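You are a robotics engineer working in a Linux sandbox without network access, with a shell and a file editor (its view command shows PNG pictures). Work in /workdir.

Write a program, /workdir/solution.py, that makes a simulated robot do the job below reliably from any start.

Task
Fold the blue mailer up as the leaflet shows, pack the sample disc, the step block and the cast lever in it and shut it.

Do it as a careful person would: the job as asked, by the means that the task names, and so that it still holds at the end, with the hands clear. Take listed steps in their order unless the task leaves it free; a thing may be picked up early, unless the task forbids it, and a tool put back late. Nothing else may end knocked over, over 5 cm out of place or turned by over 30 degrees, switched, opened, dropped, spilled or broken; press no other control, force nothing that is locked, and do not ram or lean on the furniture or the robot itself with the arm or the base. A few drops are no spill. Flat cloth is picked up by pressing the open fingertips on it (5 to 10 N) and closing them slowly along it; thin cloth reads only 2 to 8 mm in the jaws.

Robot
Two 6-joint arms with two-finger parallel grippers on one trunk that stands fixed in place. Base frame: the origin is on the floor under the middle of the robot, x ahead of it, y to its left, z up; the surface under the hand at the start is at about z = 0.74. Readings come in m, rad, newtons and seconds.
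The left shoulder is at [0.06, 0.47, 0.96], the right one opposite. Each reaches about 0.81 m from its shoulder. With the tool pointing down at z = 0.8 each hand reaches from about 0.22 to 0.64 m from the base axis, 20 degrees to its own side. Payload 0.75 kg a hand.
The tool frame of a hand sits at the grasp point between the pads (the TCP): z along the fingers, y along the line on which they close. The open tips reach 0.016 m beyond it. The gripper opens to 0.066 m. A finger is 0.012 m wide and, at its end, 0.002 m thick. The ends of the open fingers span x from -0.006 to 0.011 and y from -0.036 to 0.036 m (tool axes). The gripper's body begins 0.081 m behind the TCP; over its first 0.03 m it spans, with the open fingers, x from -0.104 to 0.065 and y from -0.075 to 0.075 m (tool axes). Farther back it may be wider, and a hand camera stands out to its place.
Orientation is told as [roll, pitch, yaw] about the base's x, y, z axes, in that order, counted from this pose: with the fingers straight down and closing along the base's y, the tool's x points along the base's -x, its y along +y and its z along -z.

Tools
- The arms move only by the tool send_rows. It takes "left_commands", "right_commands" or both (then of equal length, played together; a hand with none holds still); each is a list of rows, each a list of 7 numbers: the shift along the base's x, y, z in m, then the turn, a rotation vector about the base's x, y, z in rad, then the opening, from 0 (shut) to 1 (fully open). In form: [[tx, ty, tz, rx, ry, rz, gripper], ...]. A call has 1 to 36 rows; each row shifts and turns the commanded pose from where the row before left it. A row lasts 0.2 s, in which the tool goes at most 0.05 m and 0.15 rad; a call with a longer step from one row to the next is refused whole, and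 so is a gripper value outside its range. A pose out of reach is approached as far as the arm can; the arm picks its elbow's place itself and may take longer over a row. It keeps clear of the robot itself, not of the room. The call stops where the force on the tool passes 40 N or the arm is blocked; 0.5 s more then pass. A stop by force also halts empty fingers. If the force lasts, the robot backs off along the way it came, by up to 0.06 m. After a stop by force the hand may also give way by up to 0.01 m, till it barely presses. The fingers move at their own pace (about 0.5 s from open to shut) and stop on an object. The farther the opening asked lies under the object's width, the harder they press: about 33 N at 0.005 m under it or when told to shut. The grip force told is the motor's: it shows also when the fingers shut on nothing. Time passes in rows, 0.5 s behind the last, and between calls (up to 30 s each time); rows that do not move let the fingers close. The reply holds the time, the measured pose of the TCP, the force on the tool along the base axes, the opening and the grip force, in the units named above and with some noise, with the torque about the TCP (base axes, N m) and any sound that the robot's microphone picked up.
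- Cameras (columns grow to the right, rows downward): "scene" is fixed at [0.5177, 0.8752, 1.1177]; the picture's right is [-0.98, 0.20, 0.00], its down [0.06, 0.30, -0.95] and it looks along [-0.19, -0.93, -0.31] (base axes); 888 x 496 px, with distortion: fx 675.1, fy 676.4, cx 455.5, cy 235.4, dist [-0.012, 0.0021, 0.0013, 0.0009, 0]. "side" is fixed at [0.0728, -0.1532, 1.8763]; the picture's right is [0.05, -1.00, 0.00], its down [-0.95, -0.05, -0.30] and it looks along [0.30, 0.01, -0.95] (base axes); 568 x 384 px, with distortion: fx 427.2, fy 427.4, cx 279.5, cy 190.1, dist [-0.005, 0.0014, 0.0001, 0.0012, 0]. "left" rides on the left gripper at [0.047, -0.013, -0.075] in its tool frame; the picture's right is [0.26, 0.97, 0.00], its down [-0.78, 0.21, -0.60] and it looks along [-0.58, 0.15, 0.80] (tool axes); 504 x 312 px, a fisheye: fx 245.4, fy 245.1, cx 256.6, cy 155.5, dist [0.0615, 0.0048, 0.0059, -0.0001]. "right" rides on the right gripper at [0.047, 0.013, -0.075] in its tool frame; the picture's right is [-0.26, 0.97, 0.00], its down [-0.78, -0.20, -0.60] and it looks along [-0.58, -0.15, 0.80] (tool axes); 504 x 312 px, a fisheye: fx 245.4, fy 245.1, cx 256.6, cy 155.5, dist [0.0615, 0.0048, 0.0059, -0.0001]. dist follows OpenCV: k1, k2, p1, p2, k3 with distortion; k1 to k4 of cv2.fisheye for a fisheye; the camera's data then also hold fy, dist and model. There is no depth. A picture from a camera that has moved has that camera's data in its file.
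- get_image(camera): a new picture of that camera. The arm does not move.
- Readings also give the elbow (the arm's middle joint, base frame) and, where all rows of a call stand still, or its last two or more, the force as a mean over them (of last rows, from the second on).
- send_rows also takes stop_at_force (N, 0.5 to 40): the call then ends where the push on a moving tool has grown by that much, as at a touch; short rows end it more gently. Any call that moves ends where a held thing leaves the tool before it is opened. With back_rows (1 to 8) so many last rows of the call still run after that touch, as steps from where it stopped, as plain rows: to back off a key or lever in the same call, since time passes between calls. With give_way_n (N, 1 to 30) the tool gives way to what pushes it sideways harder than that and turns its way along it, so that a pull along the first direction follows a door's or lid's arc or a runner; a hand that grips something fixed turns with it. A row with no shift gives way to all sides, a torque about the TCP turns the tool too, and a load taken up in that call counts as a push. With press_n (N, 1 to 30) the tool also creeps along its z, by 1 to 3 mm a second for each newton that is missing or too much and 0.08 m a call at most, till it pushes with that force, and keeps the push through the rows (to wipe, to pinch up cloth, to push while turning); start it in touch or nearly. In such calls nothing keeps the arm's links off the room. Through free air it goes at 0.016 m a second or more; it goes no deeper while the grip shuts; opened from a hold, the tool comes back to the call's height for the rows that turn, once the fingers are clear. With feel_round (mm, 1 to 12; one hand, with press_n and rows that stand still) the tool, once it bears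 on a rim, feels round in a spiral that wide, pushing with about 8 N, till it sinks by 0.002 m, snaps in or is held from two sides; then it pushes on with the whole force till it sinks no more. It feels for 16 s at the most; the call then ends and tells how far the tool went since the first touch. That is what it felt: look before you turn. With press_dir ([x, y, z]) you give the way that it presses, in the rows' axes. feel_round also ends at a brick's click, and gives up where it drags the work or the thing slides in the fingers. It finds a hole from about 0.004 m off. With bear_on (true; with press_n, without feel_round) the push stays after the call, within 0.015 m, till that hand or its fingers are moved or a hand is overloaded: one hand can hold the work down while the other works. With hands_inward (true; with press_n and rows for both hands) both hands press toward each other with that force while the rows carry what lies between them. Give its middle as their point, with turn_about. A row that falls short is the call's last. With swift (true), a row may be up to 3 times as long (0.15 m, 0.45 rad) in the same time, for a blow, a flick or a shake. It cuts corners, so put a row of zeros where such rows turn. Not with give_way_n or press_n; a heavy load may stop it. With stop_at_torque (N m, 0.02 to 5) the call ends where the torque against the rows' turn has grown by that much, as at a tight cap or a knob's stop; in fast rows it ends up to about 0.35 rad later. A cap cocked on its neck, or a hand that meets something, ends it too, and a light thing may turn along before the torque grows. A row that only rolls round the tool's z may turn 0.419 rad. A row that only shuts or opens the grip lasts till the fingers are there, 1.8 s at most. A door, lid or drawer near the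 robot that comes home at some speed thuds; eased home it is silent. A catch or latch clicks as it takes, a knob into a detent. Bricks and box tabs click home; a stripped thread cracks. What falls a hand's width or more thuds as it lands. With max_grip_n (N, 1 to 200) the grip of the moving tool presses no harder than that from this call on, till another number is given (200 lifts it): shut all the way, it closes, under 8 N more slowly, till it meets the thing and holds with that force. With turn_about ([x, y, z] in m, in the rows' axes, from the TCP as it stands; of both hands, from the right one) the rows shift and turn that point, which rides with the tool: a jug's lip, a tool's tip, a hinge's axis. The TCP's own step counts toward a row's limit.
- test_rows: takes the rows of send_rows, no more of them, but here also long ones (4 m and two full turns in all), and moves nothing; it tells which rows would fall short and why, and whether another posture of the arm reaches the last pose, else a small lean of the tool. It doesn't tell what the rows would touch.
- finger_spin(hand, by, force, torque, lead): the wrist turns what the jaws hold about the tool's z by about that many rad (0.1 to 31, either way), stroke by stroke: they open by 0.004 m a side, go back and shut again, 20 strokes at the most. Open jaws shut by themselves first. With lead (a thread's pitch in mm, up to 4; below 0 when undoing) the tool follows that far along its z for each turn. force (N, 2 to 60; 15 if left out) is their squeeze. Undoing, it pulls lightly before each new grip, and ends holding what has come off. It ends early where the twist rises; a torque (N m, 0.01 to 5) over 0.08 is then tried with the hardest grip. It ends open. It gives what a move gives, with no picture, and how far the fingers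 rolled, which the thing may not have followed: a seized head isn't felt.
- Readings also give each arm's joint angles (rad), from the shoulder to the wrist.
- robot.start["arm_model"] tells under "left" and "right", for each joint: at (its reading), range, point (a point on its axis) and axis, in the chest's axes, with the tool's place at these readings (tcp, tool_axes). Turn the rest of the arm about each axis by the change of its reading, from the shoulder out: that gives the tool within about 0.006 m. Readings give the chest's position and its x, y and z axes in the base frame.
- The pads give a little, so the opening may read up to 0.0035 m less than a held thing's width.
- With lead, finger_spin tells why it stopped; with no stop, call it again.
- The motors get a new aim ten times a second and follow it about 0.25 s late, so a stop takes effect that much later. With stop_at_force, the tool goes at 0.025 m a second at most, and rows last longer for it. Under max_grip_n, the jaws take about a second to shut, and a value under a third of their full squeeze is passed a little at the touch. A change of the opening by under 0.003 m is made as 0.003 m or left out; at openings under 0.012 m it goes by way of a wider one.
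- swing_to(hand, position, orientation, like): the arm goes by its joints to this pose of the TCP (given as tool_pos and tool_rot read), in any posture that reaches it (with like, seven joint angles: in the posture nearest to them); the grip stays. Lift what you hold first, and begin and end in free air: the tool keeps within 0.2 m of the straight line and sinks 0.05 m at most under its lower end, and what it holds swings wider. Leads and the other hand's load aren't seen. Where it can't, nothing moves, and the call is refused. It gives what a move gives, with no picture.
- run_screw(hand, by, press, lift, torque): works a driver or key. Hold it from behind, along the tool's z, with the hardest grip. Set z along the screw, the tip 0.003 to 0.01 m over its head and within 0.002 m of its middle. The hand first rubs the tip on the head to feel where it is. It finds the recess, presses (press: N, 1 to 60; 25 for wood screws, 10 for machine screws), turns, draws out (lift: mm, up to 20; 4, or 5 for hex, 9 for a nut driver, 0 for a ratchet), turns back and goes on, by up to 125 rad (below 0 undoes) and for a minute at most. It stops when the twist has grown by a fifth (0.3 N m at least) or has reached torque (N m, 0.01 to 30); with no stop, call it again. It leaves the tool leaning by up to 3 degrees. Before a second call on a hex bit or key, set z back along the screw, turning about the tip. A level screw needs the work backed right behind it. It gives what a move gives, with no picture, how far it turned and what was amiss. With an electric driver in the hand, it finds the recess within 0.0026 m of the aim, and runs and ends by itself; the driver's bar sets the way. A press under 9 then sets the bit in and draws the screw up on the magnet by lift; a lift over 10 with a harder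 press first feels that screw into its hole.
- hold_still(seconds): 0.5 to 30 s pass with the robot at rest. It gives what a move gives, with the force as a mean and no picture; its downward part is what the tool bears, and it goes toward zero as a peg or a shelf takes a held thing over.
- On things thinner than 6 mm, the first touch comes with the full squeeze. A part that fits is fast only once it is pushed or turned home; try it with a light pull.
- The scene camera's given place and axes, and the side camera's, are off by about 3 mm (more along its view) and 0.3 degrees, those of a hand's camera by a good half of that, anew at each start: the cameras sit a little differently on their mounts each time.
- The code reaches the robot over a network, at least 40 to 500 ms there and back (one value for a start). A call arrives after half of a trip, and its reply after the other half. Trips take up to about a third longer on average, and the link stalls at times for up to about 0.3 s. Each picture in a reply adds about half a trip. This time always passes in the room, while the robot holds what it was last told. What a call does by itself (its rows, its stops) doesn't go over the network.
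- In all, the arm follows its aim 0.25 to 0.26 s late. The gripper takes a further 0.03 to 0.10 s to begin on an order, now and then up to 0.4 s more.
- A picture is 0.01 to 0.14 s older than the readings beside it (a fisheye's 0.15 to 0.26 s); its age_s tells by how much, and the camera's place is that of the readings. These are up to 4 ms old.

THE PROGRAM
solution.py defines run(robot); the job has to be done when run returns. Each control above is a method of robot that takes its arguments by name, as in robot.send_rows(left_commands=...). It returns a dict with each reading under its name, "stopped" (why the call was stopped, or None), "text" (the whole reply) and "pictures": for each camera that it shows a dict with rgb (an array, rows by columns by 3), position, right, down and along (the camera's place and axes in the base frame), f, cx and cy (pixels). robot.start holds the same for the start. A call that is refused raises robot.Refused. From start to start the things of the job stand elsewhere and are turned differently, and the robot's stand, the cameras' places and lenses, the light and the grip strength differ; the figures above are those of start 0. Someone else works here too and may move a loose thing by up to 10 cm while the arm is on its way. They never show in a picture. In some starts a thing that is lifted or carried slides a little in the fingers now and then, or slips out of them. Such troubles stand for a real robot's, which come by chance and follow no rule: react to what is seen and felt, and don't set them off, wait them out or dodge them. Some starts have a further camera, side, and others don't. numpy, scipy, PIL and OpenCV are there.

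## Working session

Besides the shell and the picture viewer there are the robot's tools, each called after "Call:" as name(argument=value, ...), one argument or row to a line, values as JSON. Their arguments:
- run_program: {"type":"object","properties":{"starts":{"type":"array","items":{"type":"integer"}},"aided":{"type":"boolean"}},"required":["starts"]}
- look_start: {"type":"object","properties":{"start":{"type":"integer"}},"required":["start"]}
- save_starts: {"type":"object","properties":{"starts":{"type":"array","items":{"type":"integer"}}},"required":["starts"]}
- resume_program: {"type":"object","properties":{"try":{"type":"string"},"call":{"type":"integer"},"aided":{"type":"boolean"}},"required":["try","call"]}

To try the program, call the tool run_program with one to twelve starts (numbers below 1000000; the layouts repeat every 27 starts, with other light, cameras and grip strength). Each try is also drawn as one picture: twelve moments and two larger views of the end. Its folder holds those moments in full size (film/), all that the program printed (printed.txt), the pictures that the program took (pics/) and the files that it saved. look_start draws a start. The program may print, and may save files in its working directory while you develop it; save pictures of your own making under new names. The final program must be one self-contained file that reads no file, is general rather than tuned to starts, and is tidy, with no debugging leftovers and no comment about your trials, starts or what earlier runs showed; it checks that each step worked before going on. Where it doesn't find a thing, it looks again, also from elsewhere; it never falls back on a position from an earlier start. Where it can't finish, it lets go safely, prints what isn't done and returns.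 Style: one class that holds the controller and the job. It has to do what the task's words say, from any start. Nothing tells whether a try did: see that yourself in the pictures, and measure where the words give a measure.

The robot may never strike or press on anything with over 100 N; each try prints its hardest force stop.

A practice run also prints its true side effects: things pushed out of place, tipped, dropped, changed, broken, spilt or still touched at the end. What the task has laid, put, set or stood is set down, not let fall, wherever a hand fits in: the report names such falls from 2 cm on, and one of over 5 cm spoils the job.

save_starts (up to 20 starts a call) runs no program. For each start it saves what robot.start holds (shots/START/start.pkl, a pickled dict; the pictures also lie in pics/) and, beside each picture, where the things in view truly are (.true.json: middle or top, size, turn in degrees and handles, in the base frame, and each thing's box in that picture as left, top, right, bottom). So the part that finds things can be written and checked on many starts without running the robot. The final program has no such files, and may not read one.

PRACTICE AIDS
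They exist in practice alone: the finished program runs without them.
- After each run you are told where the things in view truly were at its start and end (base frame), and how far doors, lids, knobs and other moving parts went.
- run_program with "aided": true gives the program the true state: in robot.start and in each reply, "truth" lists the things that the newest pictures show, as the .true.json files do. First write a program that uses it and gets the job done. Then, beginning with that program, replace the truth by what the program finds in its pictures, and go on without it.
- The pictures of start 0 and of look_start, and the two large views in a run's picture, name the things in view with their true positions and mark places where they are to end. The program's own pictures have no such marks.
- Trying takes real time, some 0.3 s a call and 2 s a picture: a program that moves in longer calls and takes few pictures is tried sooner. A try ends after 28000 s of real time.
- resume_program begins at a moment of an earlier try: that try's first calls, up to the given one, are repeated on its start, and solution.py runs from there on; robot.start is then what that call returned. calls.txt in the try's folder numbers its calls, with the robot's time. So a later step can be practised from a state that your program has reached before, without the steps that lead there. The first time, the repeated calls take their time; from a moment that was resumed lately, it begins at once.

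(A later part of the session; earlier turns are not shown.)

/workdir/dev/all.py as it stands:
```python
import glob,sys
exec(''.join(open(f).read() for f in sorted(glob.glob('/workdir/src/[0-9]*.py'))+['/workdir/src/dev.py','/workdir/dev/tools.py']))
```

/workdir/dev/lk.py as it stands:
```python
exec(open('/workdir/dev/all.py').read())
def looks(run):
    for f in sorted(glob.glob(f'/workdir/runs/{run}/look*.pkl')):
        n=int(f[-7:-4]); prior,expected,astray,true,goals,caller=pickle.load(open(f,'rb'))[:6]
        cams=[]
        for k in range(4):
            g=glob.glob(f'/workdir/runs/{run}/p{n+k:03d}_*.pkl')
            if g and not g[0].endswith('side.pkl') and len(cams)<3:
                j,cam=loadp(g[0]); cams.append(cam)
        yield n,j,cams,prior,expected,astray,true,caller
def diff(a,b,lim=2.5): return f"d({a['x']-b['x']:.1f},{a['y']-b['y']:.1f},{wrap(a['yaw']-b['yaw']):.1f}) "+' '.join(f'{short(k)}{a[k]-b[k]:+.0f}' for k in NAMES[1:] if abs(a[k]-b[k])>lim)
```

```bash
cd /workdir; cat src/60_shut.py src/dev.py; cat f.sh l.sh mk.sh; cat dev/ed.py
```

```text
    # --------------------------------------------------------------------------- shutting

    def on_tuck(self, hand, lid, tuck, slant, flip, aside=0.0, opening=0.0):
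        """The jaws astride the tuck flap, slanting in from the hand's own side."""
        s = SIDE[hand]
        point, R = self.spot("tuck", 275, (aside - 15) * s, {"lid": lid, "tuck": tuck})
        along, across = R @ [-cos(slant), -s * sin(slant), 0], R[:, 2] * s * flip
        tool = turn(UP * self.box["yaw"]) @ np.c_[np.cross(across, along), across, along]
        return pose_of(hand, self.room(hand, *point)[:3], tool, opening)

    def take_tuck(self, hand, slant, flip):
        """Grip the tuck flap and stand the lid upright by it."""
        lid = 0.9 * self.box["lid"]
        at = lambda lid, aside, opening: self.on_tuck(hand, lid, -lid, slant, flip, aside, opening)
        self.go(hand, at(lid, 190, JAWS), at(lid, 125, JAWS))
        self.settle(hand, within=5)
        self.go(hand, at(lid, 70, JAWS), at(-3, 0, JAWS))
        self.settle(hand)
        self.go(hand, at(-3, 0, 0), rest=2)
        self.box["lid"] = -3.0
        self.show(hand, 'tuck held')  #D

    def fold_wing(self, hand, gap=12.0):
        """Fold a wing flat on the lid between the jaws, while the other hand holds the lid."""
        s, holder, wing = SIDE[hand], OTHER[hand], f"{hand} wing"

        def at(angle, force=0.0, shift=(0, 0, 0), behind=12.0):
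            point, R = self.spot(wing, 203, 131 * s, {wing: angle}, np.interp(angle, (0, 70), (-10, -2)))
            rear = self.spot("lid", 203, 0)[0][0] + behind
            opening = np.clip(rear - point[0], 0, JAWS)
            return self.room(hand, *point + shift + [opening / 2, 0, 0], np.interp(angle, (0, 70), (-102, -90)) * s, 68,
                             -90 * s, opening, R @ UP * force)

        if self.box[wing] > 80:
            return
        self.bring("lid", 35)
        self.take_tuck(holder, 30, 1)
        self.look({"lid": -8})
        start = min(self.box[wing], 0) - 8
        self.go(hand, at(start, 0, (25, 90 * s, 30)), at(start, 0, (15, 5 * s, 0)))
        self.settle(hand)
        self.go(hand, *[at(angle, 2) for angle in np.linspace(start + 10, 145, 10)], speed=100)
        self.show(hand, wing); self.show(holder); self.snap('scene'); self.angles('145')  #D
        self.go(hand, changed(at(168, 0, behind=2), 0, gap), rest=2)
        self.call("hold_still", seconds=3)
        self.show(hand, wing); self.show(holder); self.snap('scene'); self.angles('max')  #D
        self.go(hand, *[at(angle) for angle in (140, 110, 85)], at(85, 0, (0, 40 * s, 10)), at(85, 0, (0, 110 * s, 40)))
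        self.go(holder, *[self.on_tuck(holder, -3, 3, 30, 1, aside, JAWS) for aside in (0, 0, 190)])
        self.go_home(*HANDS)
        self.look({wing: 98, "lid": -16}, 12)
        if self.box[wing] < 80:
            raise Trouble(f"the {wing} is not folded in")

    def behind_wall(self, out=0.0, aside=0.0):
        return self.room("left", 64 + out, 48 + aside, 45, -132, 65, -90, 0)

    def fold_tuck(self):
        """Crease the tuck flap by bending it far over in the jaws."""
        self.take_tuck("right", 15, -1)
        at = lambda tuck, aside=0.0, opening=0.0: self.on_tuck("right", -3 - 22 * tuck / 115, tuck, 15, -1, aside, opening)
        self.go("right", *[at(tuck) for tuck in np.linspace(15, 115, 8)], speed=100)
        self.call("hold_still", seconds=3)
        self.show('right'); self.snap('scene', 'side'); self.angles('max')  #D
        self.go("right", at(90), at(65), at(65, 0, 50), at(65, 0, 50))
        self.go("right", self.by("right", -60 * attitude(self.goal["right"])[:, 2]))
        self.look({"lid": -14, "tuck": 61})

    def over_tuck(self, lid, tuck, lift=0.0, force=0.0):
        """The jaws astride the tuck flap's crease: the front fingertip on the flap, the rear one on the lid."""
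        angles = {"lid": lid, "tuck": tuck}
        front = self.spot("tuck", 292, 20, angles, -HALF - lift)[0]
        rear, R = self.spot("lid", 210, 20, angles, -HALF)
        pitch = max(lid + tuck / 2 - 90, np.interp(tuck, (70, 110), (-5, -25)))
        across = np.array([cos(pitch), 0, sin(pitch)])
        opening = np.interp(tuck, (85, 108), (JAWS, min(JAWS, (rear - front) @ R[:, 2] / (across @ R[:, 2]))))
        lean = (pitch, np.interp(lid, (-10, 50), (34, 10)))
        return self.room("right", *front + across * opening / 2, heading(lean), np.hypot(*lean), 90, opening,
                         force * (R[:, 2] - R[:, 0]))

    def on_lid(self, lid, force=0.0, lift=0.0):
        """The open jaws upright, the rear fingertip on the lid and the other in front of the box."""
        point, R = self.spot("lid", 208, 20, {"lid": lid}, -HALF - lift)
        return self.room("right", *point - [JAWS / 2, 0, 0], 90, 10, 90, JAWS, R[:, 2] * force)

    def lower_lid(self):
        lid, tuck = self.box["lid"], self.box["tuck"]
        self.go("right", changed(self.over_tuck(lid, tuck, 25), (0, -80, 0)), self.over_tuck(lid, tuck, 15))
        self.settle("right")
        for a, b in ((lid, tuck), (lid + 8, 92), (10, 112), (22, 116), (35, 120), (48, 120), (58, 120), (67, 116)):
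            self.go("right", self.over_tuck(a, b, 0, 1.5), speed=80)
            self.show('right', (round(a), round(b))); self.snap('scene'); self.angles()  #D
            if self.pose("right")[2] - self.goal["right"][2] > 20:
                raise Trouble("the tuck flap did not go in")
        for a in (68, 80, 91):
            self.go("right", self.on_lid(a, 2), speed=80)
            self.show('right', a); self.snap('scene'); self.angles()  #D
        self.go("right", self.on_lid(91, 6))
        self.call("hold_still", seconds=10)
        self.show('right', a); self.snap('scene'); self.angles('pressed'); self.mark('pressed')  #D
        self.go("right", self.on_lid(91, 0, 20), self.on_lid(91, 0, 90), speed=60)
        self.go("left", self.behind_wall(25, 20), self.behind_wall(45, 140))
        self.go_home(*HANDS)
        self.look({"lid": 90, "tuck": 88})

    def shut(self):
        """Crease the tuck flap and lower the lid with the right hand, while the left one backs the box."""
        self.go("left", self.behind_wall(45, 140), self.behind_wall(20, 20))
        self.settle("left")
        self.go("left", self.behind_wall(), speed=60)
        self.look()
        self.until(lambda: self.box["tuck"] > 45, "the tuck flap is not creased", self.fold_tuck)
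        self.mark('tuck')  #D
        self.lower_lid()
        if self.box["lid"] < 85:
            raise Trouble("the lid is not shut")

    # ---------------------------------------------------------------------------- the job

    def stages(self):
        """For each stage: its name, the creases that it may leave at any angle, its method and that method's arguments."""
        ears = {end: [f"{hand} {end} ear" for hand in HANDS] for end in ("front", "back")}
        return [("finding the blank", [], self.survey),
                ("clearing the table", [], self.clear_table),
                ("raising the front wall", ["front", *ears["front"]], self.raise_front_wall),
                ("raising the back wall", ["back", "lid", *ears["back"]], self.raise_back_wall),
                *[(f"folding the {hand} side", [f"{hand} {part}" for part in ("outer", "top", "inner")], self.fold_side, hand)
                  for hand in HANDS],
                ("packing the parts", [], self.pack_parts),
                *[(f"folding the {hand} wing", [f"{hand} wing", "lid"], self.fold_wing, hand) for hand in ("right", "left")],
                ("shutting the lid", ["lid", "tuck"], self.shut)]

    def attempt(self, name, creases, method, *arguments):
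        """Do a stage; after a trouble let go, look at what has become of the mailer and take the stage up again."""
        for tries in range(6):
            try:
                if tries:
                    self.let_go()
                    if self.bent:
                        self.look({crease: self.box[crease] for crease in creases}, 20, 25)
                method(*arguments)
                self.mark(name)  #D
                return True
            except (Trouble, self.robot.Refused) as trouble:
                print(f"{name}: {trouble}")
                if self.trouble(name): return False  #D
        return False

    def run(self):
        stages = self.stages()
        while stages and self.attempt(*stages[0]):
            stages.pop(0)
        if stages:
            print("Not done: " + ", ".join(stage[0] for stage in stages))

# ======================================================================== development only
import pickle, os, sys, time, re
np.set_printoptions(precision=1, suppress=True, linewidth=200)
def print(*a, _p=print, **k):
    if os.path.basename(sys.argv[0]) in ('d.py', 'a.py', 'b.py', 'c.py', '-', '-c'): return _p(*a, **k)
    with open('log.txt', 'a') as f: _p(*a, file=f)
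DBG = []
TRUE = {'front': 'front wall', 'back': 'back wall', 'lid': 'lid', 'tuck': 'tuck flap'}
for _h in HANDS:
    TRUE.update({f'{_h} {a}': f'{_h} {b}' for a, b in (('outer', 'outer wall'), ('top', 'wall top'), ('inner', 'inner wall'), ('back ear', 'back ear'), ('front ear', 'front ear'), ('wing', 'lid wing'))})
def short(k): return k if ' ' not in k else ''.join(w[0] for w in k.split()).upper()
def truebox(T, old=None, since=-1):
    m = T['blue mailer']; st = dict(old or dict.fromkeys(NAMES[1:], 0.)); st.update(x=m['centre'][0]*1000, y=m['centre'][1]*1000, yaw=wrap(m['yaw']+90.))
    for k, n in TRUE.items():
        if n in T and T[n].get('n', 0) >= since: st[k] = T[n]['now']
    return st
def boxtext(b): return re.sub(r'([LR])O=(89|9[01]) .T=[89]. .I=(9.|10.)( .BE=90)?( .FE=90)?', r'\1+', f"({b['x']:.0f},{b['y']:.0f},{b['yaw']:.1f}) " + ' '.join(f'{short(k)}={b[k]:.0f}' for k in NAMES[1:] if abs(b[k]) > 1.4))
class Dev(Job):
    def __init__(s, robot, resume=None):
        s.n = 0; s.truth = {}; s.log = {}; s.mem = {}; s.heard = ''; s.laden = False
        if resume:
            st = pickle.load(open(f'/workdir/runs/{resume[0]}/state.pkl', 'rb'))
            s.__dict__.update(pickle.loads(st[resume[1]])); s.robot = robot; s.log = {k: v for k, v in st.items() if k <= s.n}
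            s.__dict__.setdefault('bent', {k for k in NAMES[1:] if abs(s.box[k]) > 8}); s.__dict__.pop('span', None); s.mem = {}
            s.goal = {h: np.r_[g, 0, 0, 0][:10] for h, g in s.goal.items()}
            old = {h: s.read(h)[0] for h in HANDS}; s.reading.update({k: v for k, v in robot.start.items() if k != 'pictures'}); s.note(robot.start)
            print('resumed; hands differ by', *[s.read(h)[0] - old[h] for h in HANDS])
        else:
            Job.__init__(s, robot); s.note(robot.start); s.cams = list(robot.start['pictures'])
    def note(s, r):
        for t in r.get('truth', []): s.truth[t['name'].replace('blue mailer ', '')] = dict(t, n=s.n)
        s.reading.pop('truth', None)
    def save(s):
        s.log[s.n] = pickle.dumps({k: v for k, v in s.__dict__.items() if k not in ('robot', 'log', 'views')}); pickle.dump(s.log, open('state.pkl', 'wb'))
    def call(s, name, **kw):
        r = Job.call(s, name, **kw); s.n += 1; s.note(r); s.save()
        if name != 'get_image':
            extra = [l for l in r['text'].split('\n') if not l.startswith(('t:', 'left_', 'right_', 'chest', 'left joints', 'right joints', 'stops so far', 'truth'))]
            if extra: print('   #', s.n, [e[:200] for e in extra])
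        return r
    def picture(s, name):
        cam = Job.picture(s, name); cv2.imwrite(f'p{s.n:03d}_{name}.png', cam.rgb[..., ::-1])
        pickle.dump(({k: v for k, v in vars(cam).items() if k in ('p', 'R', 'fisheye', 'f', 'c', 'k', 'name', 'hand')}, s.offsets, s.mounts, s.box, s.truth, s.reading), open(f'p{s.n:03d}_{name}.pkl', 'wb'))
        return cam
    def move(s, *a, **k):
        r = Job.move(s, *a, **k); s.save(); return r
    def mark(s, tag):
        s.save(); print('==== MARK', tag, s.n, 't', s.reading['t'])
    def snap(s, *names): return [s.picture(n) for n in names if n in s.cams]
    def logged(s, f, *a, **k):
        n = s.n; prior = dict(s.box)
        try: f(s, *a, **k)
        finally:
            if 'blue mailer' in s.truth:
                t = truebox(s.truth, s.box, n + 1); b = s.box
                d = f"d({b['x']-t['x']:.1f},{b['y']-t['y']:.1f},{wrap(b['yaw']-t['yaw']):.1f}) " + ' '.join(f'{short(k)}={t[k]:.0f}' for k in NAMES[1:] if abs(b[k] - t[k]) > 4.5)
            else: t = s.box; d = ''
            pickle.dump(({**prior, **(dict(a[0]) if a else {})}, dict(a[0]) if a else {}, a[1] if len(a) > 1 else 6, t, s.goal, sys._getframe(2).f_code.co_name, list(s.locked), set(s.bent), a[2:]), open(f'look{n + 1:03d}.pkl', 'wb'))
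            print(f'{n + 1:3d} look', boxtext(s.box), f'[{s.fit.good} {s.fit.share:.2f} x{s.fits}]', d); s.save()
    def look(s, *a): s.logged(Job.look, *a)
    def look_at_blank(s): s.logged(Job.look_at_blank)
    span = (0, 99); patience = 3
    def stages(s): return Job.stages(s)[s.span[0]:s.span[1]]
    def trouble(s, name):
        s.mem[name] = s.mem.get(name, 0) + 1; print('==== TROUBLE', s.n); s.save(); return s.mem[name] >= s.patience
    def cheat(s): s.box = truebox(s.truth, s.box)
    def show(s, h, tag=''):
        p = s.pose(h); print(f'{s.n:3d} {tag} {h[0]} at', s.local(p) if s.box else p[:3], 'err', turn(UP * -s.box['yaw']) @ (p - s.goal[h])[:3], 'F', turn(UP * -s.box['yaw']) @ -s.force(h), f'w {s.width(h):.1f}')
    def angles(s, tag=''):
        if 'blue mailer' in s.truth: print(f'{s.n:3d} {tag} TRUE', boxtext(truebox(s.truth, None, s.n - 1)), 'tilt', s.truth['blue mailer']['tilt'])
def qof(h,p,R):
    A=joint_axes(h,p,R); S,E,W=A[0][1],A[2][1],A[3][1]; n,f,m,z=A[1][0],A[3][0],A[4][0],A[5][0]; u=np.degrees(np.arccos((E-S)[2]/306))*np.sign((E-S)[:2]@(W-S)[:2])
    return np.array([heading(W-S),u,-np.degrees(np.arcsin(f[2]))-u,np.degrees(np.arctan2(np.cross(n,m)@f,n@m)),np.degrees(np.arccos(f@z)),np.degrees(np.arctan2(np.cross(m,R[:,1])@z,m@R[:,1]))])
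def tabtext(j, h):
    if f'{h} inner wall' not in j.truth: return ''
    d = lambda a: np.array([cos(a), sin(a)]); o, t, i = [j.truth[f'{h} {k}']['now'] for k in ('outer wall', 'wall top', 'inner wall')]
    q = np.array([98.3, 1.4]) + 68.9 * d(o) + 6.9 * d(o + t) + 70 * d(o + t + i); return f'{o} {t} {i} tab {q[0]:.2f} {q[1]:.2f}'
PART = {'disc': 'sample disc', 'block': 'step block', 'lever': 'cast lever'}
def trueparts(j):
    print('true parts', {k: (j.local([*np.array(t['centre'][:2]) * 1000, 0])[:2].round(0).tolist(), round(wrap(t['yaw'] - j.box['yaw'], 0, 180)), t['tilt']) for k, n in PART.items() for t in [j.truth.get(n)] if t})
def partstext(j, found):
    o = f'{j.n}'
    for k, (sc, x, y, a) in found.items():
        t = j.truth.get(PART[k]); o += f' | {k} {sc:.2f} ({x:.0f},{y:.0f},{a:.0f})' + (f" d({x-t['centre'][0]*1000:.0f},{y-t['centre'][1]*1000:.0f},{wrap(a-t['yaw'],0,180) if k!='disc' else 0:.0f})" if t else '')
    return o
#!/bin/bash
# f.sh run from-pattern [lines]: condensed log
/workdir/l.sh $1 "$2" 999 | grep -v -e "^ slip" -e " table r" -e " ear \[" -e "^grip" -e " ear angle" | sed -E 's/L\+ R\+/++/; s/front=(89|9[01]) back=(89|9[01]) //; s/LO=90 LT=[78]. LI=(9.|10.) LBE=90 LFE=90/L+/; s/RO=90 RT=[78]. RI=(9.|10.) RBE=90 RFE=90/R+/' | cut -c1-${4:-160} | head -${3:-100}
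#!/bin/bash
# l.sh run_start from-pattern [lines]
cut -c1-200 /workdir/runs/$1/log.txt | sed -E "s/ tilt 0$//; s/\(the readings are from after the stop\); the commanded pose is now the measured one//; s/ +/ /g; s/\[ /[/g" | awk -v p="${2:-.}" 'f||$0~p{f=1;print}' | grep -v "^GAVE UP" | head -${3:-200}
#!/bin/bash
cat /workdir/src/[0-9]*.py /workdir/src/dev.py - > /workdir/solution.py
python3 -m py_compile /workdir/solution.py
def sub(p,a,b,n=1):
    p='/workdir/src/'+p; s=open(p).read(); assert a in s,(p,a); open(p,'w').write(s.replace(a,b,n))
def between(p,a,b,new):
    p='/workdir/src/'+p; s=open(p).read(); i=s.index(a); k=s.index(b,i) if b else len(s); open(p,'w').write(s[:i]+new+s[k:])
```

```bash
cd /workdir; cp -r src src_bak4; ./f.sh 081_start20 "MARK folding the left wing" 90 190; echo ------; ./f.sh 081_start2 "MARK folding the left wing" 60 190
```

```text
==== MARK folding the left wing 644 t 1176.2
649 look (333,-52,11.2) lid=-11 L+ LW=98 R+ RW=98 [371 0.88 x1] d(-0.4,3.0,-0.8) 
655 tuck held r at [68.5 15.4 214.9] err [0.5 0.4 0.2] F [-0.4 -0.2 -2.4] w 2.0
657 r at [88.4 16.4 179.6] err [0.7 1.4 0.5] F [1.9 1.5 -1.9] w 2.0
659 max TRUE (333,-56,12.0) lid=-24 tuck=114 L+ LW=99 RI=99 RW=97
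662 look (332,-56,10.3) lid=-18 tuck=66 L+ LW=98 R+ RW=98 [176 0.90 x1] d(0.1,0.5,-0.7) 
==== MARK tuck 664 t 1207.4
667 (-18, 66) r at [98. 23.4 201.3] err [-3.7 3.4 -9.2] F [-5.3 -2.8 0. ] w 66.0
668 TRUE (334,-56,11.0) lid=-19 tuck=53 L+ LW=99 RW=96
669 (-10, 92) r at [66. 19. 183.4] err [-3.9 -1. -4.1] F [0.1 0.5 -1.2] w 58.0
670 TRUE (334,-56,11.0) lid=-15 tuck=53 L+ LW=99 RW=96
 # 671 ['stopped in row 4 (right hand): the held thing left the tool; the commanded pose is now the measured one']
672 (10, 112) r at [27.9 17.1 158.3] err [0.8 -2.9 0.5] F [0.3 2.7 -4.8] w 47.8
673 TRUE (280,-67,13.0) back=91 lid=-28 tuck=61 L+ LW=99 RT=80 RW=96
674 (22, 116) r at [12.7 17.8 146.4] err [1.9 -2.2 -1.2] F [-3.9 -2.2 -2.7] w 47.2
675 TRUE (271,-62,11.0) back=90 lid=-22 tuck=74 L+ LW=99 RT=80 RI=99 RW=96
676 (35, 120) r at [3.6 14.9 139.2] err [7.6 -5.1 5.7] F [-3.7 -0.7 -5.8] w 45.2
677 TRUE (266,-59,8.0) back=91 lid=-15 tuck=80 L+ LW=99 RT=80 RI=99 RW=96
678 (48, 120) r at [-2.6 13.9 129.4] err [13.9 -6.1 12.2] F [-3. 2.4 -10.9] w 46.6
679 TRUE (264,-58,7.0) back=91 lid=-7 tuck=91 L+ LW=99 RT=80 RI=99 RW=96
680 (58, 120) r at [-8.8 13.8 118.4] err [14.6 -6.2 15.5] F [1. 4.5 -18.3] w 48.8
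681 TRUE (264,-57,7.0) back=91 lid=3 tuck=102 L+ LW=99 RT=80 RI=99 RW=96
682 (67, 116) r at [-29.2 19.7 93.7] err [-0.4 -0.3 4.6] F [2.6 0.2 -9.3] w 49.6
683 TRUE (278,-51,8.0) lid=28 tuck=100 L+ LW=99 RT=80 RW=96
684 68 r at [-37. 17.6 105.3] err [5.6 -2.4 4.4] F [-1.1 1.7 -6.6] w 64.8
685 TRUE (269,-55,12.0) lid=6 tuck=98 LT=80 LI=99 LBE=90 LW=99 RT=80 RI=99 RW=96
686 80 r at [-36.9 19.1 102.7] err [10.4 -0.9 17.2] F [0.2 2.8 -24.6] w 64.2
687 TRUE (269,-55,12.0) lid=8 tuck=104 L+ LW=99 RT=80 RW=96
688 91 r at [-30.8 21.3 101.7] err [18. 1.3 31. ] F [0.7 4.8 -30.9] w 64.2
689 TRUE (269,-55,12.0) lid=16 tuck=105 L+ LW=99 RT=80 RW=96 tilt 5
691 91 r at [-28.7 22.2 101. ] err [20. 2.2 30.3] F [-0.7 3.4 -35.4] w 65.0
692 pressed TRUE (269,-55,12.0) lid=20 tuck=105 L+ LW=99 RT=80 RW=96 tilt 7
==== MARK pressed 692 t 1246.4
698 look (254,-58,11.2) lid=5 tuck=66 L+ LW=98 R+ RW=98 [568 0.93 x2] d(-1.5,1.0,0.2) 
shutting the lid: the lid is not shut
==== TROUBLE 700
707 look (254,-58,11.3) lid=5 tuck=66 L+ LW=99 R+ RW=97 [563 0.93 x1] d(-1.7,0.9,0.3) 
715 look (254,-57,11.6) lid=5 tuck=66 L+ LW=99 R+ RW=97 [226 0.90 x1] d(-0.7,2.2,0.6) 
==== MARK tuck 717 t 1274.4
721 (5, 66) r at [42.9 22.5 200.3] err [-3.1 2.5 -2.1] F [-1.7 -1.2 -1.8] w 66.0
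722 TRUE (255,-59,11.0) lid=5 tuck=72 L+ LW=99 RI=99 RW=96
723 (13, 92) r at [18.3 23.7 171.9] err [-5.6 3.7 2. ] F [2.9 1.4 -0.7] w 63.2
724 TRUE (255,-59,11.0) lid=15 tuck=87 L+ LW=99 RI=99 RW=96
725 (10, 112) r at [21. 24.1 160.3] err [-5.9 4.1 2.6] F [4. 1.8 -3.1] w 48.8
726 TRUE (255,-59,11.0) lid=14 tuck=107 L+ LW=99 RT=80 RW=96
727 (22, 116) r at [4.8 23.3 148.8] err [-5.9 3.3 1.3] F [-1.5 -2.4 -2.9] w 48.2
728 TRUE (255,-59,11.0) lid=26 tuck=110 L+ LW=99 RT=80 RW=96
729 (35, 120) r at [-8.9 22.6 135.2] err [-4.8 2.6 1.8] F [-0.6 -3.1 -1.4] w 43.8
730 TRUE (255,-59,11.0) lid=36 tuck=115 L+ LW=99 RT=80 RW=96
731 (48, 120) r at [-20.8 22. 120.2] err [-4.2 2. 3.2] F [1.7 -0.8 -3.7] w 43.6
732 TRUE (256,-60,11.0) lid=48 tuck=115 L+ LW=99 RT=80 RW=96
733 (58, 120) r at [-27.7 21.7 106.1] err [-4.3 1.7 3.2] F [1.3 -1.4 -3.9] w 43.2
734 TRUE (256,-60,11.0) lid=58 tuck=115 L+ LW=99 RT=80 RW=96
735 (67, 116) r at [-31.4 21.1 93.5] err [-2.5 1.1 4.5] F [0.6 -1.1 -3.7] w 47.2
736 TRUE (256,-60,11.0) lid=64 tuck=112 L+ LW=99 RT=80 RW=96
737 68 r at [-38.3 17.7 105. ] err [4.4 -2.3 4.2] F [-1.3 1.9 -1.8] w 66.0
738 TRUE (255,-61,11.0) lid=63 tuck=105 L+ LW=99 RT=80 RW=96
 # 739 ["right hand out of reach, approached as far as the arm can: row 1 (row 1: the arm would meet the robot's body; short by 0.003 m and 0.0 rad)"]
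739 80 r at [-41.4 18.5 99.8] err [6. -1.5 14.4] F [-2.2 0.9 -4.1] w 66.0
740 TRUE (255,-61,11.0) lid=68 tuck=104 L+ LW=99 RT=80 RW=96
 # 741 ["right hand out of reach, approached as far as the arm can: row 1 (row 1: the arm would meet the robot's body; short by 0.039 m and 0.035 rad)"]
741 91 r at [-41.6 18.4 99.4] err [7.3 -1.6 28.8] F [-3.1 0.5 -4.7] w 66.0
742 TRUE (255,-61,11.0) lid=68 tuck=104 L+ LW=99 RT=80 RW=96
 # 743 ["right hand out of reach, approached as far as the arm can: row 1 (row 1: the arm would meet the robot's body; short by 0.044 m and 0.035 rad)"]
744 91 r at [-42.1 18.2 97.9] err [6.7 -1.8 27.3] F [-1. -0.4 -3.4] w 66.0
745 pressed TRUE (255,-61,11.0) lid=69 tuck=104 L+ LW=99 RT=80 RW=96
==== MARK pressed 745 t 1309.6
 # 746 ["right hand out of reach, approached as far as the arm can: row 1 (row 1: the arm would meet the robot's body; short by 0.017 m and 0.017 rad)"]
751 look (253,-61,11.5) lid=71 tuck=90 L+ LW=99 R+ RW=97 [483 0.91 x1] d(-2.1,-0.2,0.5) tuck=103
shutting the lid: the lid is not shut
==== TROUBLE 753
760 look (253,-62,11.6) lid=71 tuck=106 L+ LW=99 R+ RW=97 [489 0.91 x1] d(-2.3,-0.5,0.6) 
768 look (252,-61,11.9) lid=71 tuck=107 L+ LW=99 R+ RW=97 [226 0.88 x1] d(-3.1,0.2,0.9) 
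==== MARK tuck 770 t 1335.1
 # 771 ["right hand out of reach, approached as far as the arm can: row 7 (row 7: the arm would meet the robot's body; short by 0.041 m and 0.07 rad)"]
 # 772 ["right hand out of reach, approached as far as the arm can: row 1 (row 1: the arm would meet the robot's body; short by 0.047 m and 0.087 rad)"]
 # 773 ["right hand out of reach, approached as far as the arm can: row 1 (row 1: the arm would meet the robot's body; short by 0.051 m and 0.087 rad)"]
 # 774 ["right hand out of reach, approached as far as the arm can: row 1 (row 1: the arm would meet the robot's body; short by 0.049 m and 0.087 rad)"]
 # 775 ["right hand out of reach, approached as far as the arm can: row 1 (row 1: the arm would meet the robot's body; short by 0.05 m and 0.07 rad)"]
775 (71, 107) r at [-57.2 -91.1 101.9] err [-24.2 -111.1 18.3] F [0.9 0.9 -0.7] w 53.0
776 TRUE (255,-61,11.0) back=91 lid=70 tuck=104 L+ LW=99 R+ RW=96
 # 777 ["right hand out of reach, approached as far as the arm can: row 1 (row 1: the arm would meet the robot's body; short by 0.035 m and 0.052 rad)", "stopped in row 1 (right hand): the a
shutting the lid: stopped in row 1 (right hand): the arm was blocked (arm near the robot's body); the commanded pose is now the measured one
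==== TROUBLE 777
Not done: shutting the lid
------
==== MARK folding the left wing 599 t 1072.9
604 look (329,-53,12.0) lid=-11 L+ LW=96 R+ RW=103 [380 0.87 x1] d(-4.2,2.2,-0.0) RW=98
613 tuck held r at [67.3 14.7 212. ] err [-0.4 -0.3 -2.8] F [1.5 0.9 -0.1] w 1.9
615 r at [85.2 18.2 183.1] err [-2.2 3.2 4. ] F [2.1 1.7 -2.2] w 1.9
617 max TRUE (335,-55,13.0) lid=-20 tuck=110 LO=90 LT=78 LI=101 LBE=90 LW=97 RT=80 RI=99 RW=98
620 look (328,-55,11.0) lid=-15 tuck=63 L+ LW=96 R+ RW=103 [149 0.83 x1] d(-5.2,0.9,-1.0) RW=98
==== MARK tuck 622 t 1105.6
626 (-15, 63) r at [93.9 21.1 207.7] err [-2. 1.1 -4.6] F [-4. -2.2 -0.5] w 65.9
627 TRUE (334,-53,13.0) lid=-12 tuck=71 L+ LW=96 RW=98
628 (-7, 92) r at [60.9 21.3 188.5] err [-2.7 1.3 2.1] F [-0.9 0.7 -3.4] w 58.9
629 TRUE (334,-53,13.0) lid=-3 tuck=89 L+ LW=96 RW=98
630 (10, 112) r at [21.5 20.5 160.5] err [-5.4 0.5 2.9] F [1. -0.2 -3.5] w 49.1
631 TRUE (334,-53,13.0) lid=15 tuck=105 L+ LW=96 RW=98
632 (22, 116) r at [6.1 19.6 149.5] err [-4.5 -0.4 2. ] F [-3. -1.3 -2.7] w 46.4
633 TRUE (334,-53,13.0) back=91 lid=25 tuck=110 L+ LW=96 RT=80 RW=98
634 (35, 120) r at [-7.9 18.8 135.7] err [-3.8 -1.2 2.3] F [-2.9 -3.9 -1.4] w 43.5
635 TRUE (334,-53,13.0) lid=36 tuck=114 L+ LW=96 RW=98
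636 (48, 120) r at [-20.3 18.2 119.4] err [-3.7 -1.8 2.3] F [-2.3 -4.5 -0.2] w 43.5
637 TRUE (334,-53,13.0) lid=48 tuck=114 L+ LW=96 RW=98
638 (58, 120) r at [-27.1 18.1 105.9] err [-3.6 -1.9 3.2] F [0.6 -0.4 -3.4] w 43.2
639 TRUE (334,-54,13.0) lid=58 tuck=114 L+ LW=96 RW=98
640 (67, 116) r at [-31.8 16.8 94.2] err [-2.9 -3.2 5.2] F [1. -1.1 -2.5] w 46.7
641 TRUE (335,-54,13.0) lid=64 tuck=110 L+ LW=96 RW=98
642 68 r at [-41.9 13. 104. ] err [0.8 -7. 3.2] F [0.7 3.8 -2.2] w 65.9
643 TRUE (333,-55,13.0) lid=65 tuck=104 L+ LW=96 RW=98
644 80 r at [-46.7 13.5 89.9] err [0.7 -6.5 4.5] F [-2.1 1.3 -3.7] w 65.6
645 TRUE (333,-55,13.0) lid=77 tuck=100 L+ LW=96 RW=98
646 91 r at [-49.3 13.5 74.9] err [-0.4 -6.5 4.3] F [-0. -0.1 -3. ] w 65.6
647 TRUE (333,-55,13.0) lid=88 tuck=92 L+ LW=96 RW=98
649 91 r at [-50.6 12.8 69.8] err [-1.8 -7.2 -0.9] F [-1.2 -0.7 -6.3] w 65.6
650 pressed TRUE (333,-55,13.0) lid=91 tuck=88 L+ LW=96 RW=98
==== MARK pressed 650 t 1141.0
656 look (329,-54,13.0) lid=90 tuck=91 L+ LW=96 R+ RW=103 [851 0.87 x1] d(-4.3,0.8,0.0) RW=98
==== MARK shutting the lid 658 t 1150.0
```

```bash
cd /workdir; ./f.sh 081_start17 "MARK folding the right side" 70 200; echo; ./f.sh 081_start1 "MARK rolled" 30 220; ls start0/pics; cat dev/ev.py
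```

```text
==== MARK folding the right side 434 t 877.4
446 look (330,-49,11.9) lid=-19 ++ [762 0.84 x1] d(4.0,1.9,0.9) 
spy 451 | disc 0.93 (526,432,0) d(-8,8,0)
456 disc l at [291.2 429.8 4.5] err [0.2 -0.6 1.5] F [0.2 -0.9 -6.9] w 48.5
 # 459 ['stopped in row 7 (left hand): the held thing left the tool; the commanded pose is now the measured one']
packing the disc: stopped in row 7 (left hand): the held thing left the tool; the commanded pose is now the measured one
466 look (330,-49,11.9) lid=-19 ++ [774 0.85 x1] d(4.0,2.1,0.9) 
in box 471 | disc 0.00 (60,-600,0) d(-256,-819,0)
found 482 | disc 0.90 (316,218,0) d(0,-1,0) | block 0.90 (356,452,70) d(-6,6,1) | lever 0.93 (428,-440,180) d(9,4,0)
spy 484 | disc 0.93 (316,220,0) d(0,1,0)
488 disc l at [42.9 266.7 2.9] err [1. 0.7 -0.1] F [-0.9 2.7 -6.9] w 48.1
504 set l at [-15.1 0. 1.7] err [0. 0. 0.] F [1.6 -6.1 -1.1] w 48.1
in box 508 | disc 0.96 (318,-54,0) d(3,2,0)
513 look (330,-49,11.9) lid=-19 ++ [101 0.11 x3] d(-32.0,275.1,-47.1) 
packing the parts: the mailer does not look as expected
==== TROUBLE 515
522 look (367,-323,59.1) lid=-20 ++ [654 0.94 x3] d(5.0,0.6,0.1) 
538 look (337,-50,11.4) lid=-19 ++ [734 0.80 x1] d(3.1,3.2,0.4) 
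spy 542 | block 0.94 (356,454,70) d(-6,8,1)
547 block l at [118.4 490.4 1.7] err [0.5 0.2 -1.3] F [-0.7 0. -1.4] w 29.2
564 set l at [6.1 45.6 5.1] err [0. 0. 0.] F [1.4 -3. -4. ] w 29.2
in box 568 | disc 0.58 (316,-8,0) d(18,-76,0) | block 0.69 (344,-4,15) d(8,3,4)
573 look (337,-50,11.4) lid=-19 ++ [727 0.80 x1] d(3.1,3.2,0.4) 
true parts {'disc': ([-15.0, 123.0], 26, 0), 'block': ([7.0, 42.0], 0, 0), 'lever': ([2.0, -403.0], -11, 0)}
spy 577 | lever 0.91 (428,-440,180) d(9,4,0)
583 lever r at [13.8 -400.7 5. ] err [1.7 -0.3 2. ] F [-0.2 0. -5.1] w 30.0
595 set r at [6.5 -49.6 10.7] err [0. 0. 0.] F [2.5 1.3 -8. ] w 30.0
in box 599 | lever 0.91 (354,-100,10) d(4,2,-2) | block 0.71 (342,-2,10) d(6,6,-1) | disc 0.25 (314,-6,0) d(16,-74,0)
604 look (337,-51,11.6) lid=-19 ++ [746 0.81 x1] d(3.0,2.9,0.6) 
true parts {'disc': ([-14.0, 124.0], 25, 0), 'block': ([8.0, 42.0], -1, 0), 'lever': ([2.0, -53.0], 0, 0)}
==== MARK packing the parts 606 t 1166.7
613 tuck held l at [70. -15.5 217.3] err [0.2 -0.5 2.6] F [0.4 -0.6 1.4] w 1.9
614 look (337,-51,11.2) lid=-3 ++ [437 0.68 x3] d(3.8,3.3,0.2) 
618 right wing r at [59.3 -53.2 144.3] err [-0.1 -0.7 -0.1] F [4.7 2.6 -1.6] w 39.2
618 l at [71.9 -13.5 219.3] err [1.9 1.3 4.6] F [-2. -0.2 1.8] w 1.9
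619 145 TRUE (332,-51,10.0) lid=-8 tuck=5 LT=80 R+ RW=144 tilt 1
621 right wing r at [64.3 -47.6 143.4] err [2.1 -2.8 -0.1] F [2. 2. -1.6] w 11.8
621 l at [72.2 -13.7 219.8] err [2.2 1.1 5.1] F [-0.7 1.4 1.1] w 1.9
622 max TRUE (334,-51,11.0) lid=-8 tuck=4 LT=80 R+ RW=168 tilt 1
628 look (338,-48,11.2) lid=-12 ++ RW=99 [753 0.80 x1] d(3.2,3.8,0.2) 
==== MARK folding the right wing 630 t 1215.7
637 tuck held r at [71. 15.5 218.2] err [1.3 0.5 3.5] F [-3.4 -2. 0. ] w 1.9
638 look (338,-49,10.9) lid=-3 ++ RW=99 [577 0.71 x1] d(3.4,2.7,0.9) 
643 left wing l at [62.4 55.7 142. ] err [3.5 3.2 -2.3] F [2.1 -4.2 -1.1] w 38.9
643 r at [73.5 13.4 219. ] err [3.8 -3.1 4.3] F [-4. -0.3 0.5] w 1.9
644 145 TRUE (336,-56,10.0) lid=-7 tuck=5 L+ LW=142 RT=81 RI=98 RBE=90 RW=98 tilt 1
646 left wing l at [64.5 48. 139.5] err [2.7 3.2 -4. ] F [1.9 -4. -0.8] w 12.2
646 r at [73.4 13.1 219.7] err [3.8 -3.4 5. ] F [-2.3 -0.1 -1.2] w 1.9
647 max TRUE (338,-55,10.0) lid=-7 tuck=4 L+ LW=166 RT=81 RI=98 RBE=90 RW=98 tilt 1
653 look (342,-51,10.9) lid=-12 L+ LW=100 R+ RW=98 [735 0.81 x1] d(3.7,2.9,0.9) 
==== MARK folding the left wing 655 t 1264.3
659 look (342,-50,10.7) lid=-12 L+ LW=100 R+ RW=98 [368 0.83 x1] d(3.8,3.6,0.7) 
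668 tuck held r at [69. 13.8 211.7] err [-0.4 -1.2 -3. ] F [-1.5 -3.3 1.3] w 1.9
670 r at [87.1 17.8 183.1] err [-1.8 2.8 4.3] F [2.8 1.7 -1.8] w 1.9
672 max TRUE (341,-53,11.0) lid=-21 tuck=110 L+ LW=97 RI=98 RW=98
675 look (343,-52,10.3) lid=-15 tuck=65 L+ LW=99 R+ RW=98 [161 0.76 x1] d(3.9,2.9,0.3) 
==== MARK tuck 677 t 1300.7
680 (-15, 65) r at [93.9 22.6 204.2] err [-1.9 2.6 -7.2] F [-5.5 -3.1 -0.1] w 64.0
681 TRUE (340,-55,11.0) lid=-20 tuck=55 L+ LW=97 RW=98
682 (-7, 92) r at [65.7 21.6 196.2] err [1.3 1.6 9.8] F [1.5 2.9 -5.6] w 58.8
683 TRUE (340,-55,11.0) lid=-17 tuck=55 L+ LW=97 RW=98
684 (10, 112) r at [43.9 20.3 200.8] err [15.7 0.3 42.7] F [-5.8 0. -35.3] w 48.1
685 TRUE (340,-55,11.0) lid=-4 tuck=35 L+ LW=97 RW=98
shutting the lid: the tuck flap did not go in
==== TROUBLE 685
692 look (280,-251,-8.2) front=91 back=87 lid=-4 tuck=52 L+ LW=99 R+ RW=96 [492 0.87 x3] d(4.3,1.5,0.8) lid=-10
 # 695 ['left hand out of reach, approached as far as the arm can: row 11 (row 11: joint 2 at its end (1 is at the shoulder); short by 0.039 m and 0.07 rad)']
 # 696 ['left hand out of reach, approached as far as the arm can: row 1 (row 1: joint 2 at its end (1 is at the shoulder); short by 0.048 m and 0.14 rad)']
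 # 697 ['left hand out of reach, approached as far as the arm can: row 1 (row 1: joint 2 at its end (1 is at the shoulder); short by 0.049 m and 0.14 rad)']
 # 698 ['left hand out of reach, approached as far as the arm can: row 1 (row 1: joint 2 at its end (1 is at the shoulder); short by 0.049 m and 0.14 rad)']

==== MARK rolled 371 t 653.3
374 16 l at [-15.6 96.3 24.3] err [0.3 -0.1 -1.7] F [-1.1 0.3 -0.3] w 9.1
 # 375 ['heard: click, click']
375 l at [-17.6 97.3 9.2] err [-2. 1. -9.1] F [-4.2 0.3 -14.9] w 9.1
90.3 81.1 99.2 tab 91.85 1.33 heard: click, click
 # 379 ['stopped in row 4 (left hand): the arm was blocked; the commanded pose is now the measured one']
folding the left side: stopped in row 4 (left hand): the arm was blocked; the commanded pose is now the measured one
==== TROUBLE 379
386 look (338,23,-13.1) lid=-21 LO=92 LT=59 LI=94 LBE=90 LFE=90 RBE=-42 RFE=-31 [853 0.92 x1] d(-0.4,-2.7,-0.1) LT=82
398 look (337,23,-13.0) lid=-21 LO=92 LT=59 LI=94 LBE=90 LFE=90 RBE=-42 RFE=-32 [510 0.90 x1] d(-0.5,-2.9,0.0) LT=82
==== MARK ears 400 t 691.3
==== MARK broken 400 t 691.3
406 l at [-15.5 90.6 5.9] err [-1.5 6.9 -4.5] F [1.9 -2.1 -0.6] w 33.4
407 low TRUE (338,26,-13.0) front=90 back=88 L+ RBE=-41 RFE=-32
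408 l at [-13.9 101.2 4.7] err [0.1 6.3 -5.1] F [-2.8 2.1 -0.8] w 8.9
409 shut TRUE (339,31,-13.0) front=90 L+ RBE=-41 RFE=-32
90.3 81.6 98.7 tab 91.84 1.28
==== MARK rolled 409 t 710.8
412 16 l at [-14.8 101.7 25.6] err [-0.8 0.5 -0.4] F [0.5 -0.1 0.8] w 9.3
413 l at [-18.1 102.8 10.2] err [-3.3 1.1 -9.4] F [-4. 5.1 -15.7] w 9.3
90.3 81.8 98.6 tab 91.96 1.25 
417 11 l at [-29.3 111.8 12.7] err [-11.2 9. -13.3] F [-1.7 2.9 1.6] w 9.7
418 l at [-31.8 112.9 3. ] err [-2.6 1.1 -3.7] F [2.5 -2.8 -30.5] w 10.8
90.4 81.7 98.6 tab 91.84 1.25 
 # 420 ['stopped in row 2 (left hand): the force on the tool passed its limit at 45 N ']
folding the left side: stopped in row 2 (left hand): the force on the tool passed its limit at 45 N 
==== TROUBLE 420
Not done: folding the left side, folding the right side, packing the parts, folding the right wing, folding the left wing, shutting the lid
000_left.json
000_left.png
000_right.json
000_right.png
000_scene.json
000_scene.png
000_side.json
000_side.png
exec(open('/workdir/dev/lk.py').read())
import io, contextlib
class Off(Job):
    def __init__(s):
        s.offsets={h:np.zeros(6) for h in HANDS}; s.mounts={n:np.zeros(6) for n in CAMERAS}; s.goal={h:s.home(h) for h in HANDS}; s.locked=[]; s.queue=[]; s.bent=set(); s.n=0
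    def picture(s,name):
        c=s.queue.pop(0); assert c.name==name,(c.name,name); return c
    def go_home(s,*a): pass
    def restart(s,*a): pass
    def go(s,*a,**k): pass
    def angles(s,*a): pass
def surveyed(run):
    fs=[f for f in sorted(glob.glob(f'/workdir/runs/{run}/p[0-9]*.pkl')) if 'side' not in f][:15]
    L=[loadp(f) for f in fs]; o=Off(); o.queue=[c for _,c in L]
    with contextlib.redirect_stdout(io.StringIO()): o.survey()
    return o,truebox(L[2][0].truth)
def evaluate(run,only=None,verbose=True):
    o,t=surveyed(run); print(run,'survey',diff(o.box,t)); out=[]
    for n,j,cams,prior,expected,astray,true,caller in looks(run):
        if only and not only(n,caller): continue
        o.queue=list(cams); o.box=dict(prior); rec=pickle.load(open(f'/workdir/runs/{run}/look{n:03d}.pkl','rb'))
        o.locked=rec[6] if len(rec)>6 else []
        o.bent=set(rec[7]); more=rec[8]
        try:
            if caller in('drag','place_blank'): o.look_at_blank()
            else: o.look(expected,astray,*more)
            txt=diff(o.box,true,4)
        except Trouble as e: txt=str(e)
        if verbose: print(f'  {n} {caller[:12]} v{len(getattr(o,"views",[]))} {o.fit.good} {o.fit.share:.2f}',txt)
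        out.append((n,caller,dict(o.box),true))
    return out
```

```bash
cd /workdir; ls runs/081_start17 | grep -E "^p(4[5-9]|50|51)[0-9]_.*png"; sed -n 452,512p runs/081_start17/calls.txt | cut -c1-160; cat dev/lk.py | head -60
```

```text
p451_left.png
p466_left.png
p467_right.png
p468_scene.png
p471_left.png
p477_left.png
p478_right.png
p480_left.png
p481_right.png
p482_scene.png
p484_left.png
p508_left.png
p513_left.png
p514_right.png
p515_scene.png
452 914.3 s send_rows
453 915.3 s send_rows
454 916.4 s send_rows
455 917.6 s send_rows
456 920.2 s send_rows
457 921.5 s send_rows
458 929.5 s send_rows
459 931.6 s send_rows
460 933.2 s send_rows
461 934.6 s send_rows
462 936.1 s send_rows
463 938.4 s send_rows
464 939.4 s send_rows
465 940.4 s send_rows
466 940.8 s get_image
467 941.3 s get_image
468 941.7 s get_image
469 946.0 s send_rows
470 948.5 s send_rows
471 948.7 s get_image
472 951.0 s send_rows
473 954.8 s send_rows
474 955.8 s send_rows
475 956.8 s send_rows
476 961.4 s send_rows
477 961.7 s get_image
478 962.2 s get_image
479 964.8 s send_rows
480 965.1 s get_image
481 965.6 s get_image
482 966.1 s get_image
483 970.0 s send_rows
484 970.4 s get_image
485 971.8 s send_rows
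486 972.8 s send_rows
487 974.1 s send_rows
488 977.0 s send_rows
489 978.2 s send_rows
490 983.9 s send_rows
491 985.3 s send_rows
492 986.8 s send_rows
493 990.0 s send_rows
494 991.5 s send_rows
495 992.9 s send_rows
496 994.3 s send_rows
497 995.4 s send_rows
498 996.4 s send_rows
499 997.5 s send_rows
500 998.5 s send_rows
501 999.5 s send_rows
502 1000.5 s send_rows
503 1001.5 s send_rows
504 1002.6 s send_rows
505 1004.4 s send_rows
506 1005.8 s send_rows
507 1007.3 s send_rows
508 1007.6 s get_image
509 1010.0 s send_rows
510 1013.8 s send_rows
511 1014.8 s send_rows
512 1015.8 s send_rows
exec(open('/workdir/dev/all.py').read())
def looks(run):
    for f in sorted(glob.glob(f'/workdir/runs/{run}/look*.pkl')):
        n=int(f[-7:-4]); prior,expected,astray,true,goals,caller=pickle.load(open(f,'rb'))[:6]
        cams=[]
        for k in range(4):
            g=glob.glob(f'/workdir/runs/{run}/p{n+k:03d}_*.pkl')
            if g and not g[0].endswith('side.pkl') and len(cams)<3:
                j,cam=loadp(g[0]); cams.append(cam)
        yield n,j,cams,prior,expected,astray,true,caller
def diff(a,b,lim=2.5): return f"d({a['x']-b['x']:.1f},{a['y']-b['y']:.1f},{wrap(a['yaw']-b['yaw']):.1f}) "+' '.join(f'{short(k)}{a[k]-b[k]:+.0f}' for k in NAMES[1:] if abs(a[k]-b[k])>lim)
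```

```bash
cd /workdir/runs/081_start17; python3 -c "
import cv2,numpy as np
fs=['p468_scene','p482_scene','p515_scene','p471_left','p484_left','p508_left']
ims=[cv2.resize(cv2.imread(f+'.png'),(600,350)) for f in fs]
cv2.imwrite('/tmp/m.png',np.vstack([np.hstack(ims[:3]),np.hstack(ims[3:])]))"
```

```text
(no output)
```

View /tmp/m.png

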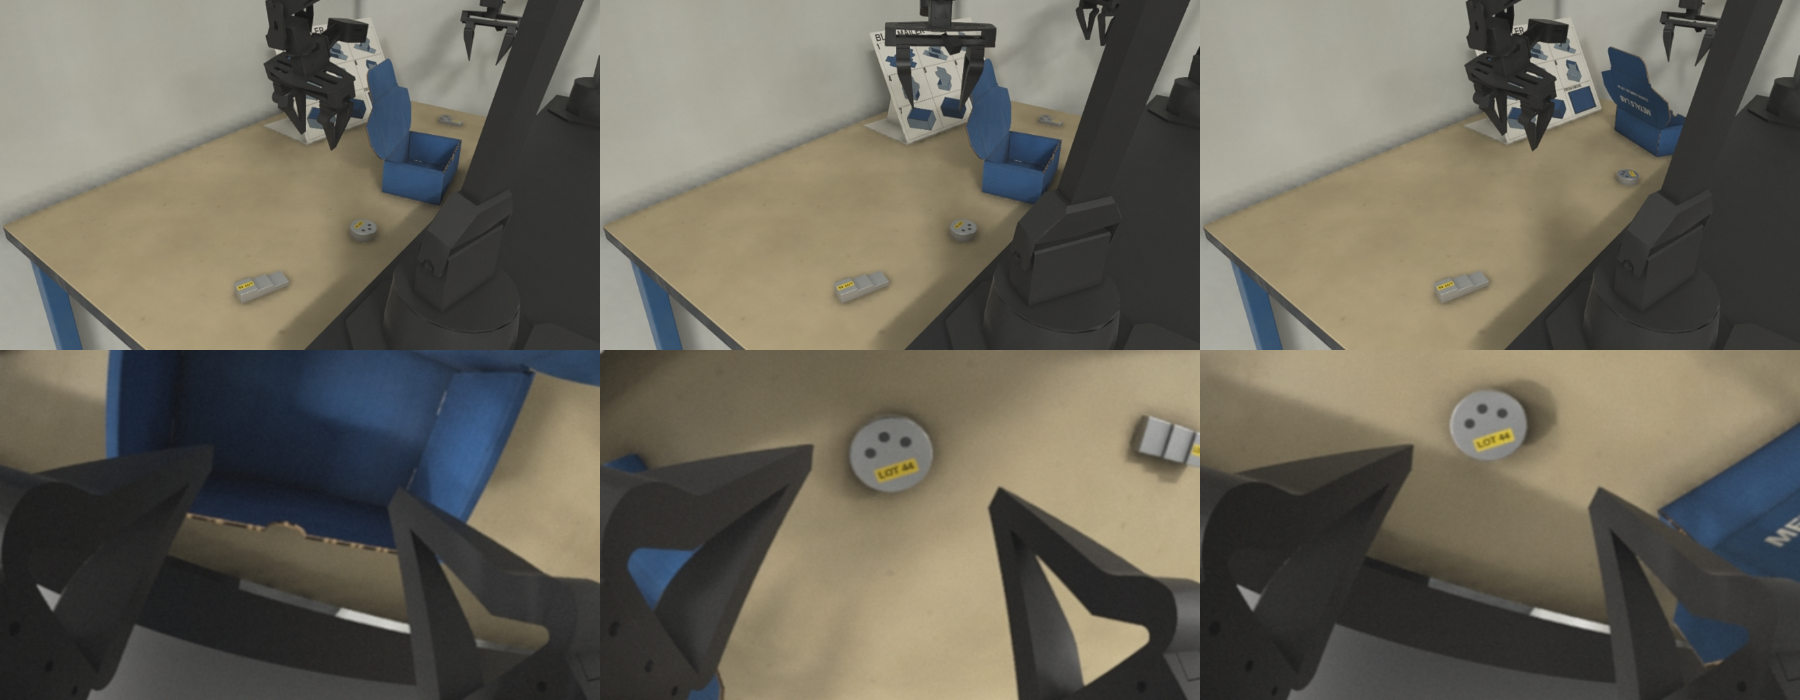

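```bash
cd /workdir/runs/081_start20; ls | grep -E "^p(65[5-9]|66|67)[0-9]*_.*png"; python3 -c "
import cv2,numpy as np,glob
fs=['p664_scene','p668_scene','p670_scene']
ims=[cv2.resize(cv2.imread(f+'.png')[0:330,380:800],None,fx=1.4,fy=1.4) for f in fs]
fs=['p622_scene','p627_scene','p629_scene']
im2=[cv2.resize(cv2.imread('../081_start2/'+f+'.png')[0:330,380:800],None,fx=1.4,fy=1.4) for f in fs]
cv2.imwrite('/tmp/m.png',np.vstack([np.hstack(ims),np.hstack(im2)]))"
```

```text
p658_scene.png
p659_side.png
p662_left.png
p663_right.png
p664_scene.png
p668_scene.png
p670_scene.png
p673_scene.png
p675_scene.png
p677_scene.png
p679_scene.png
```

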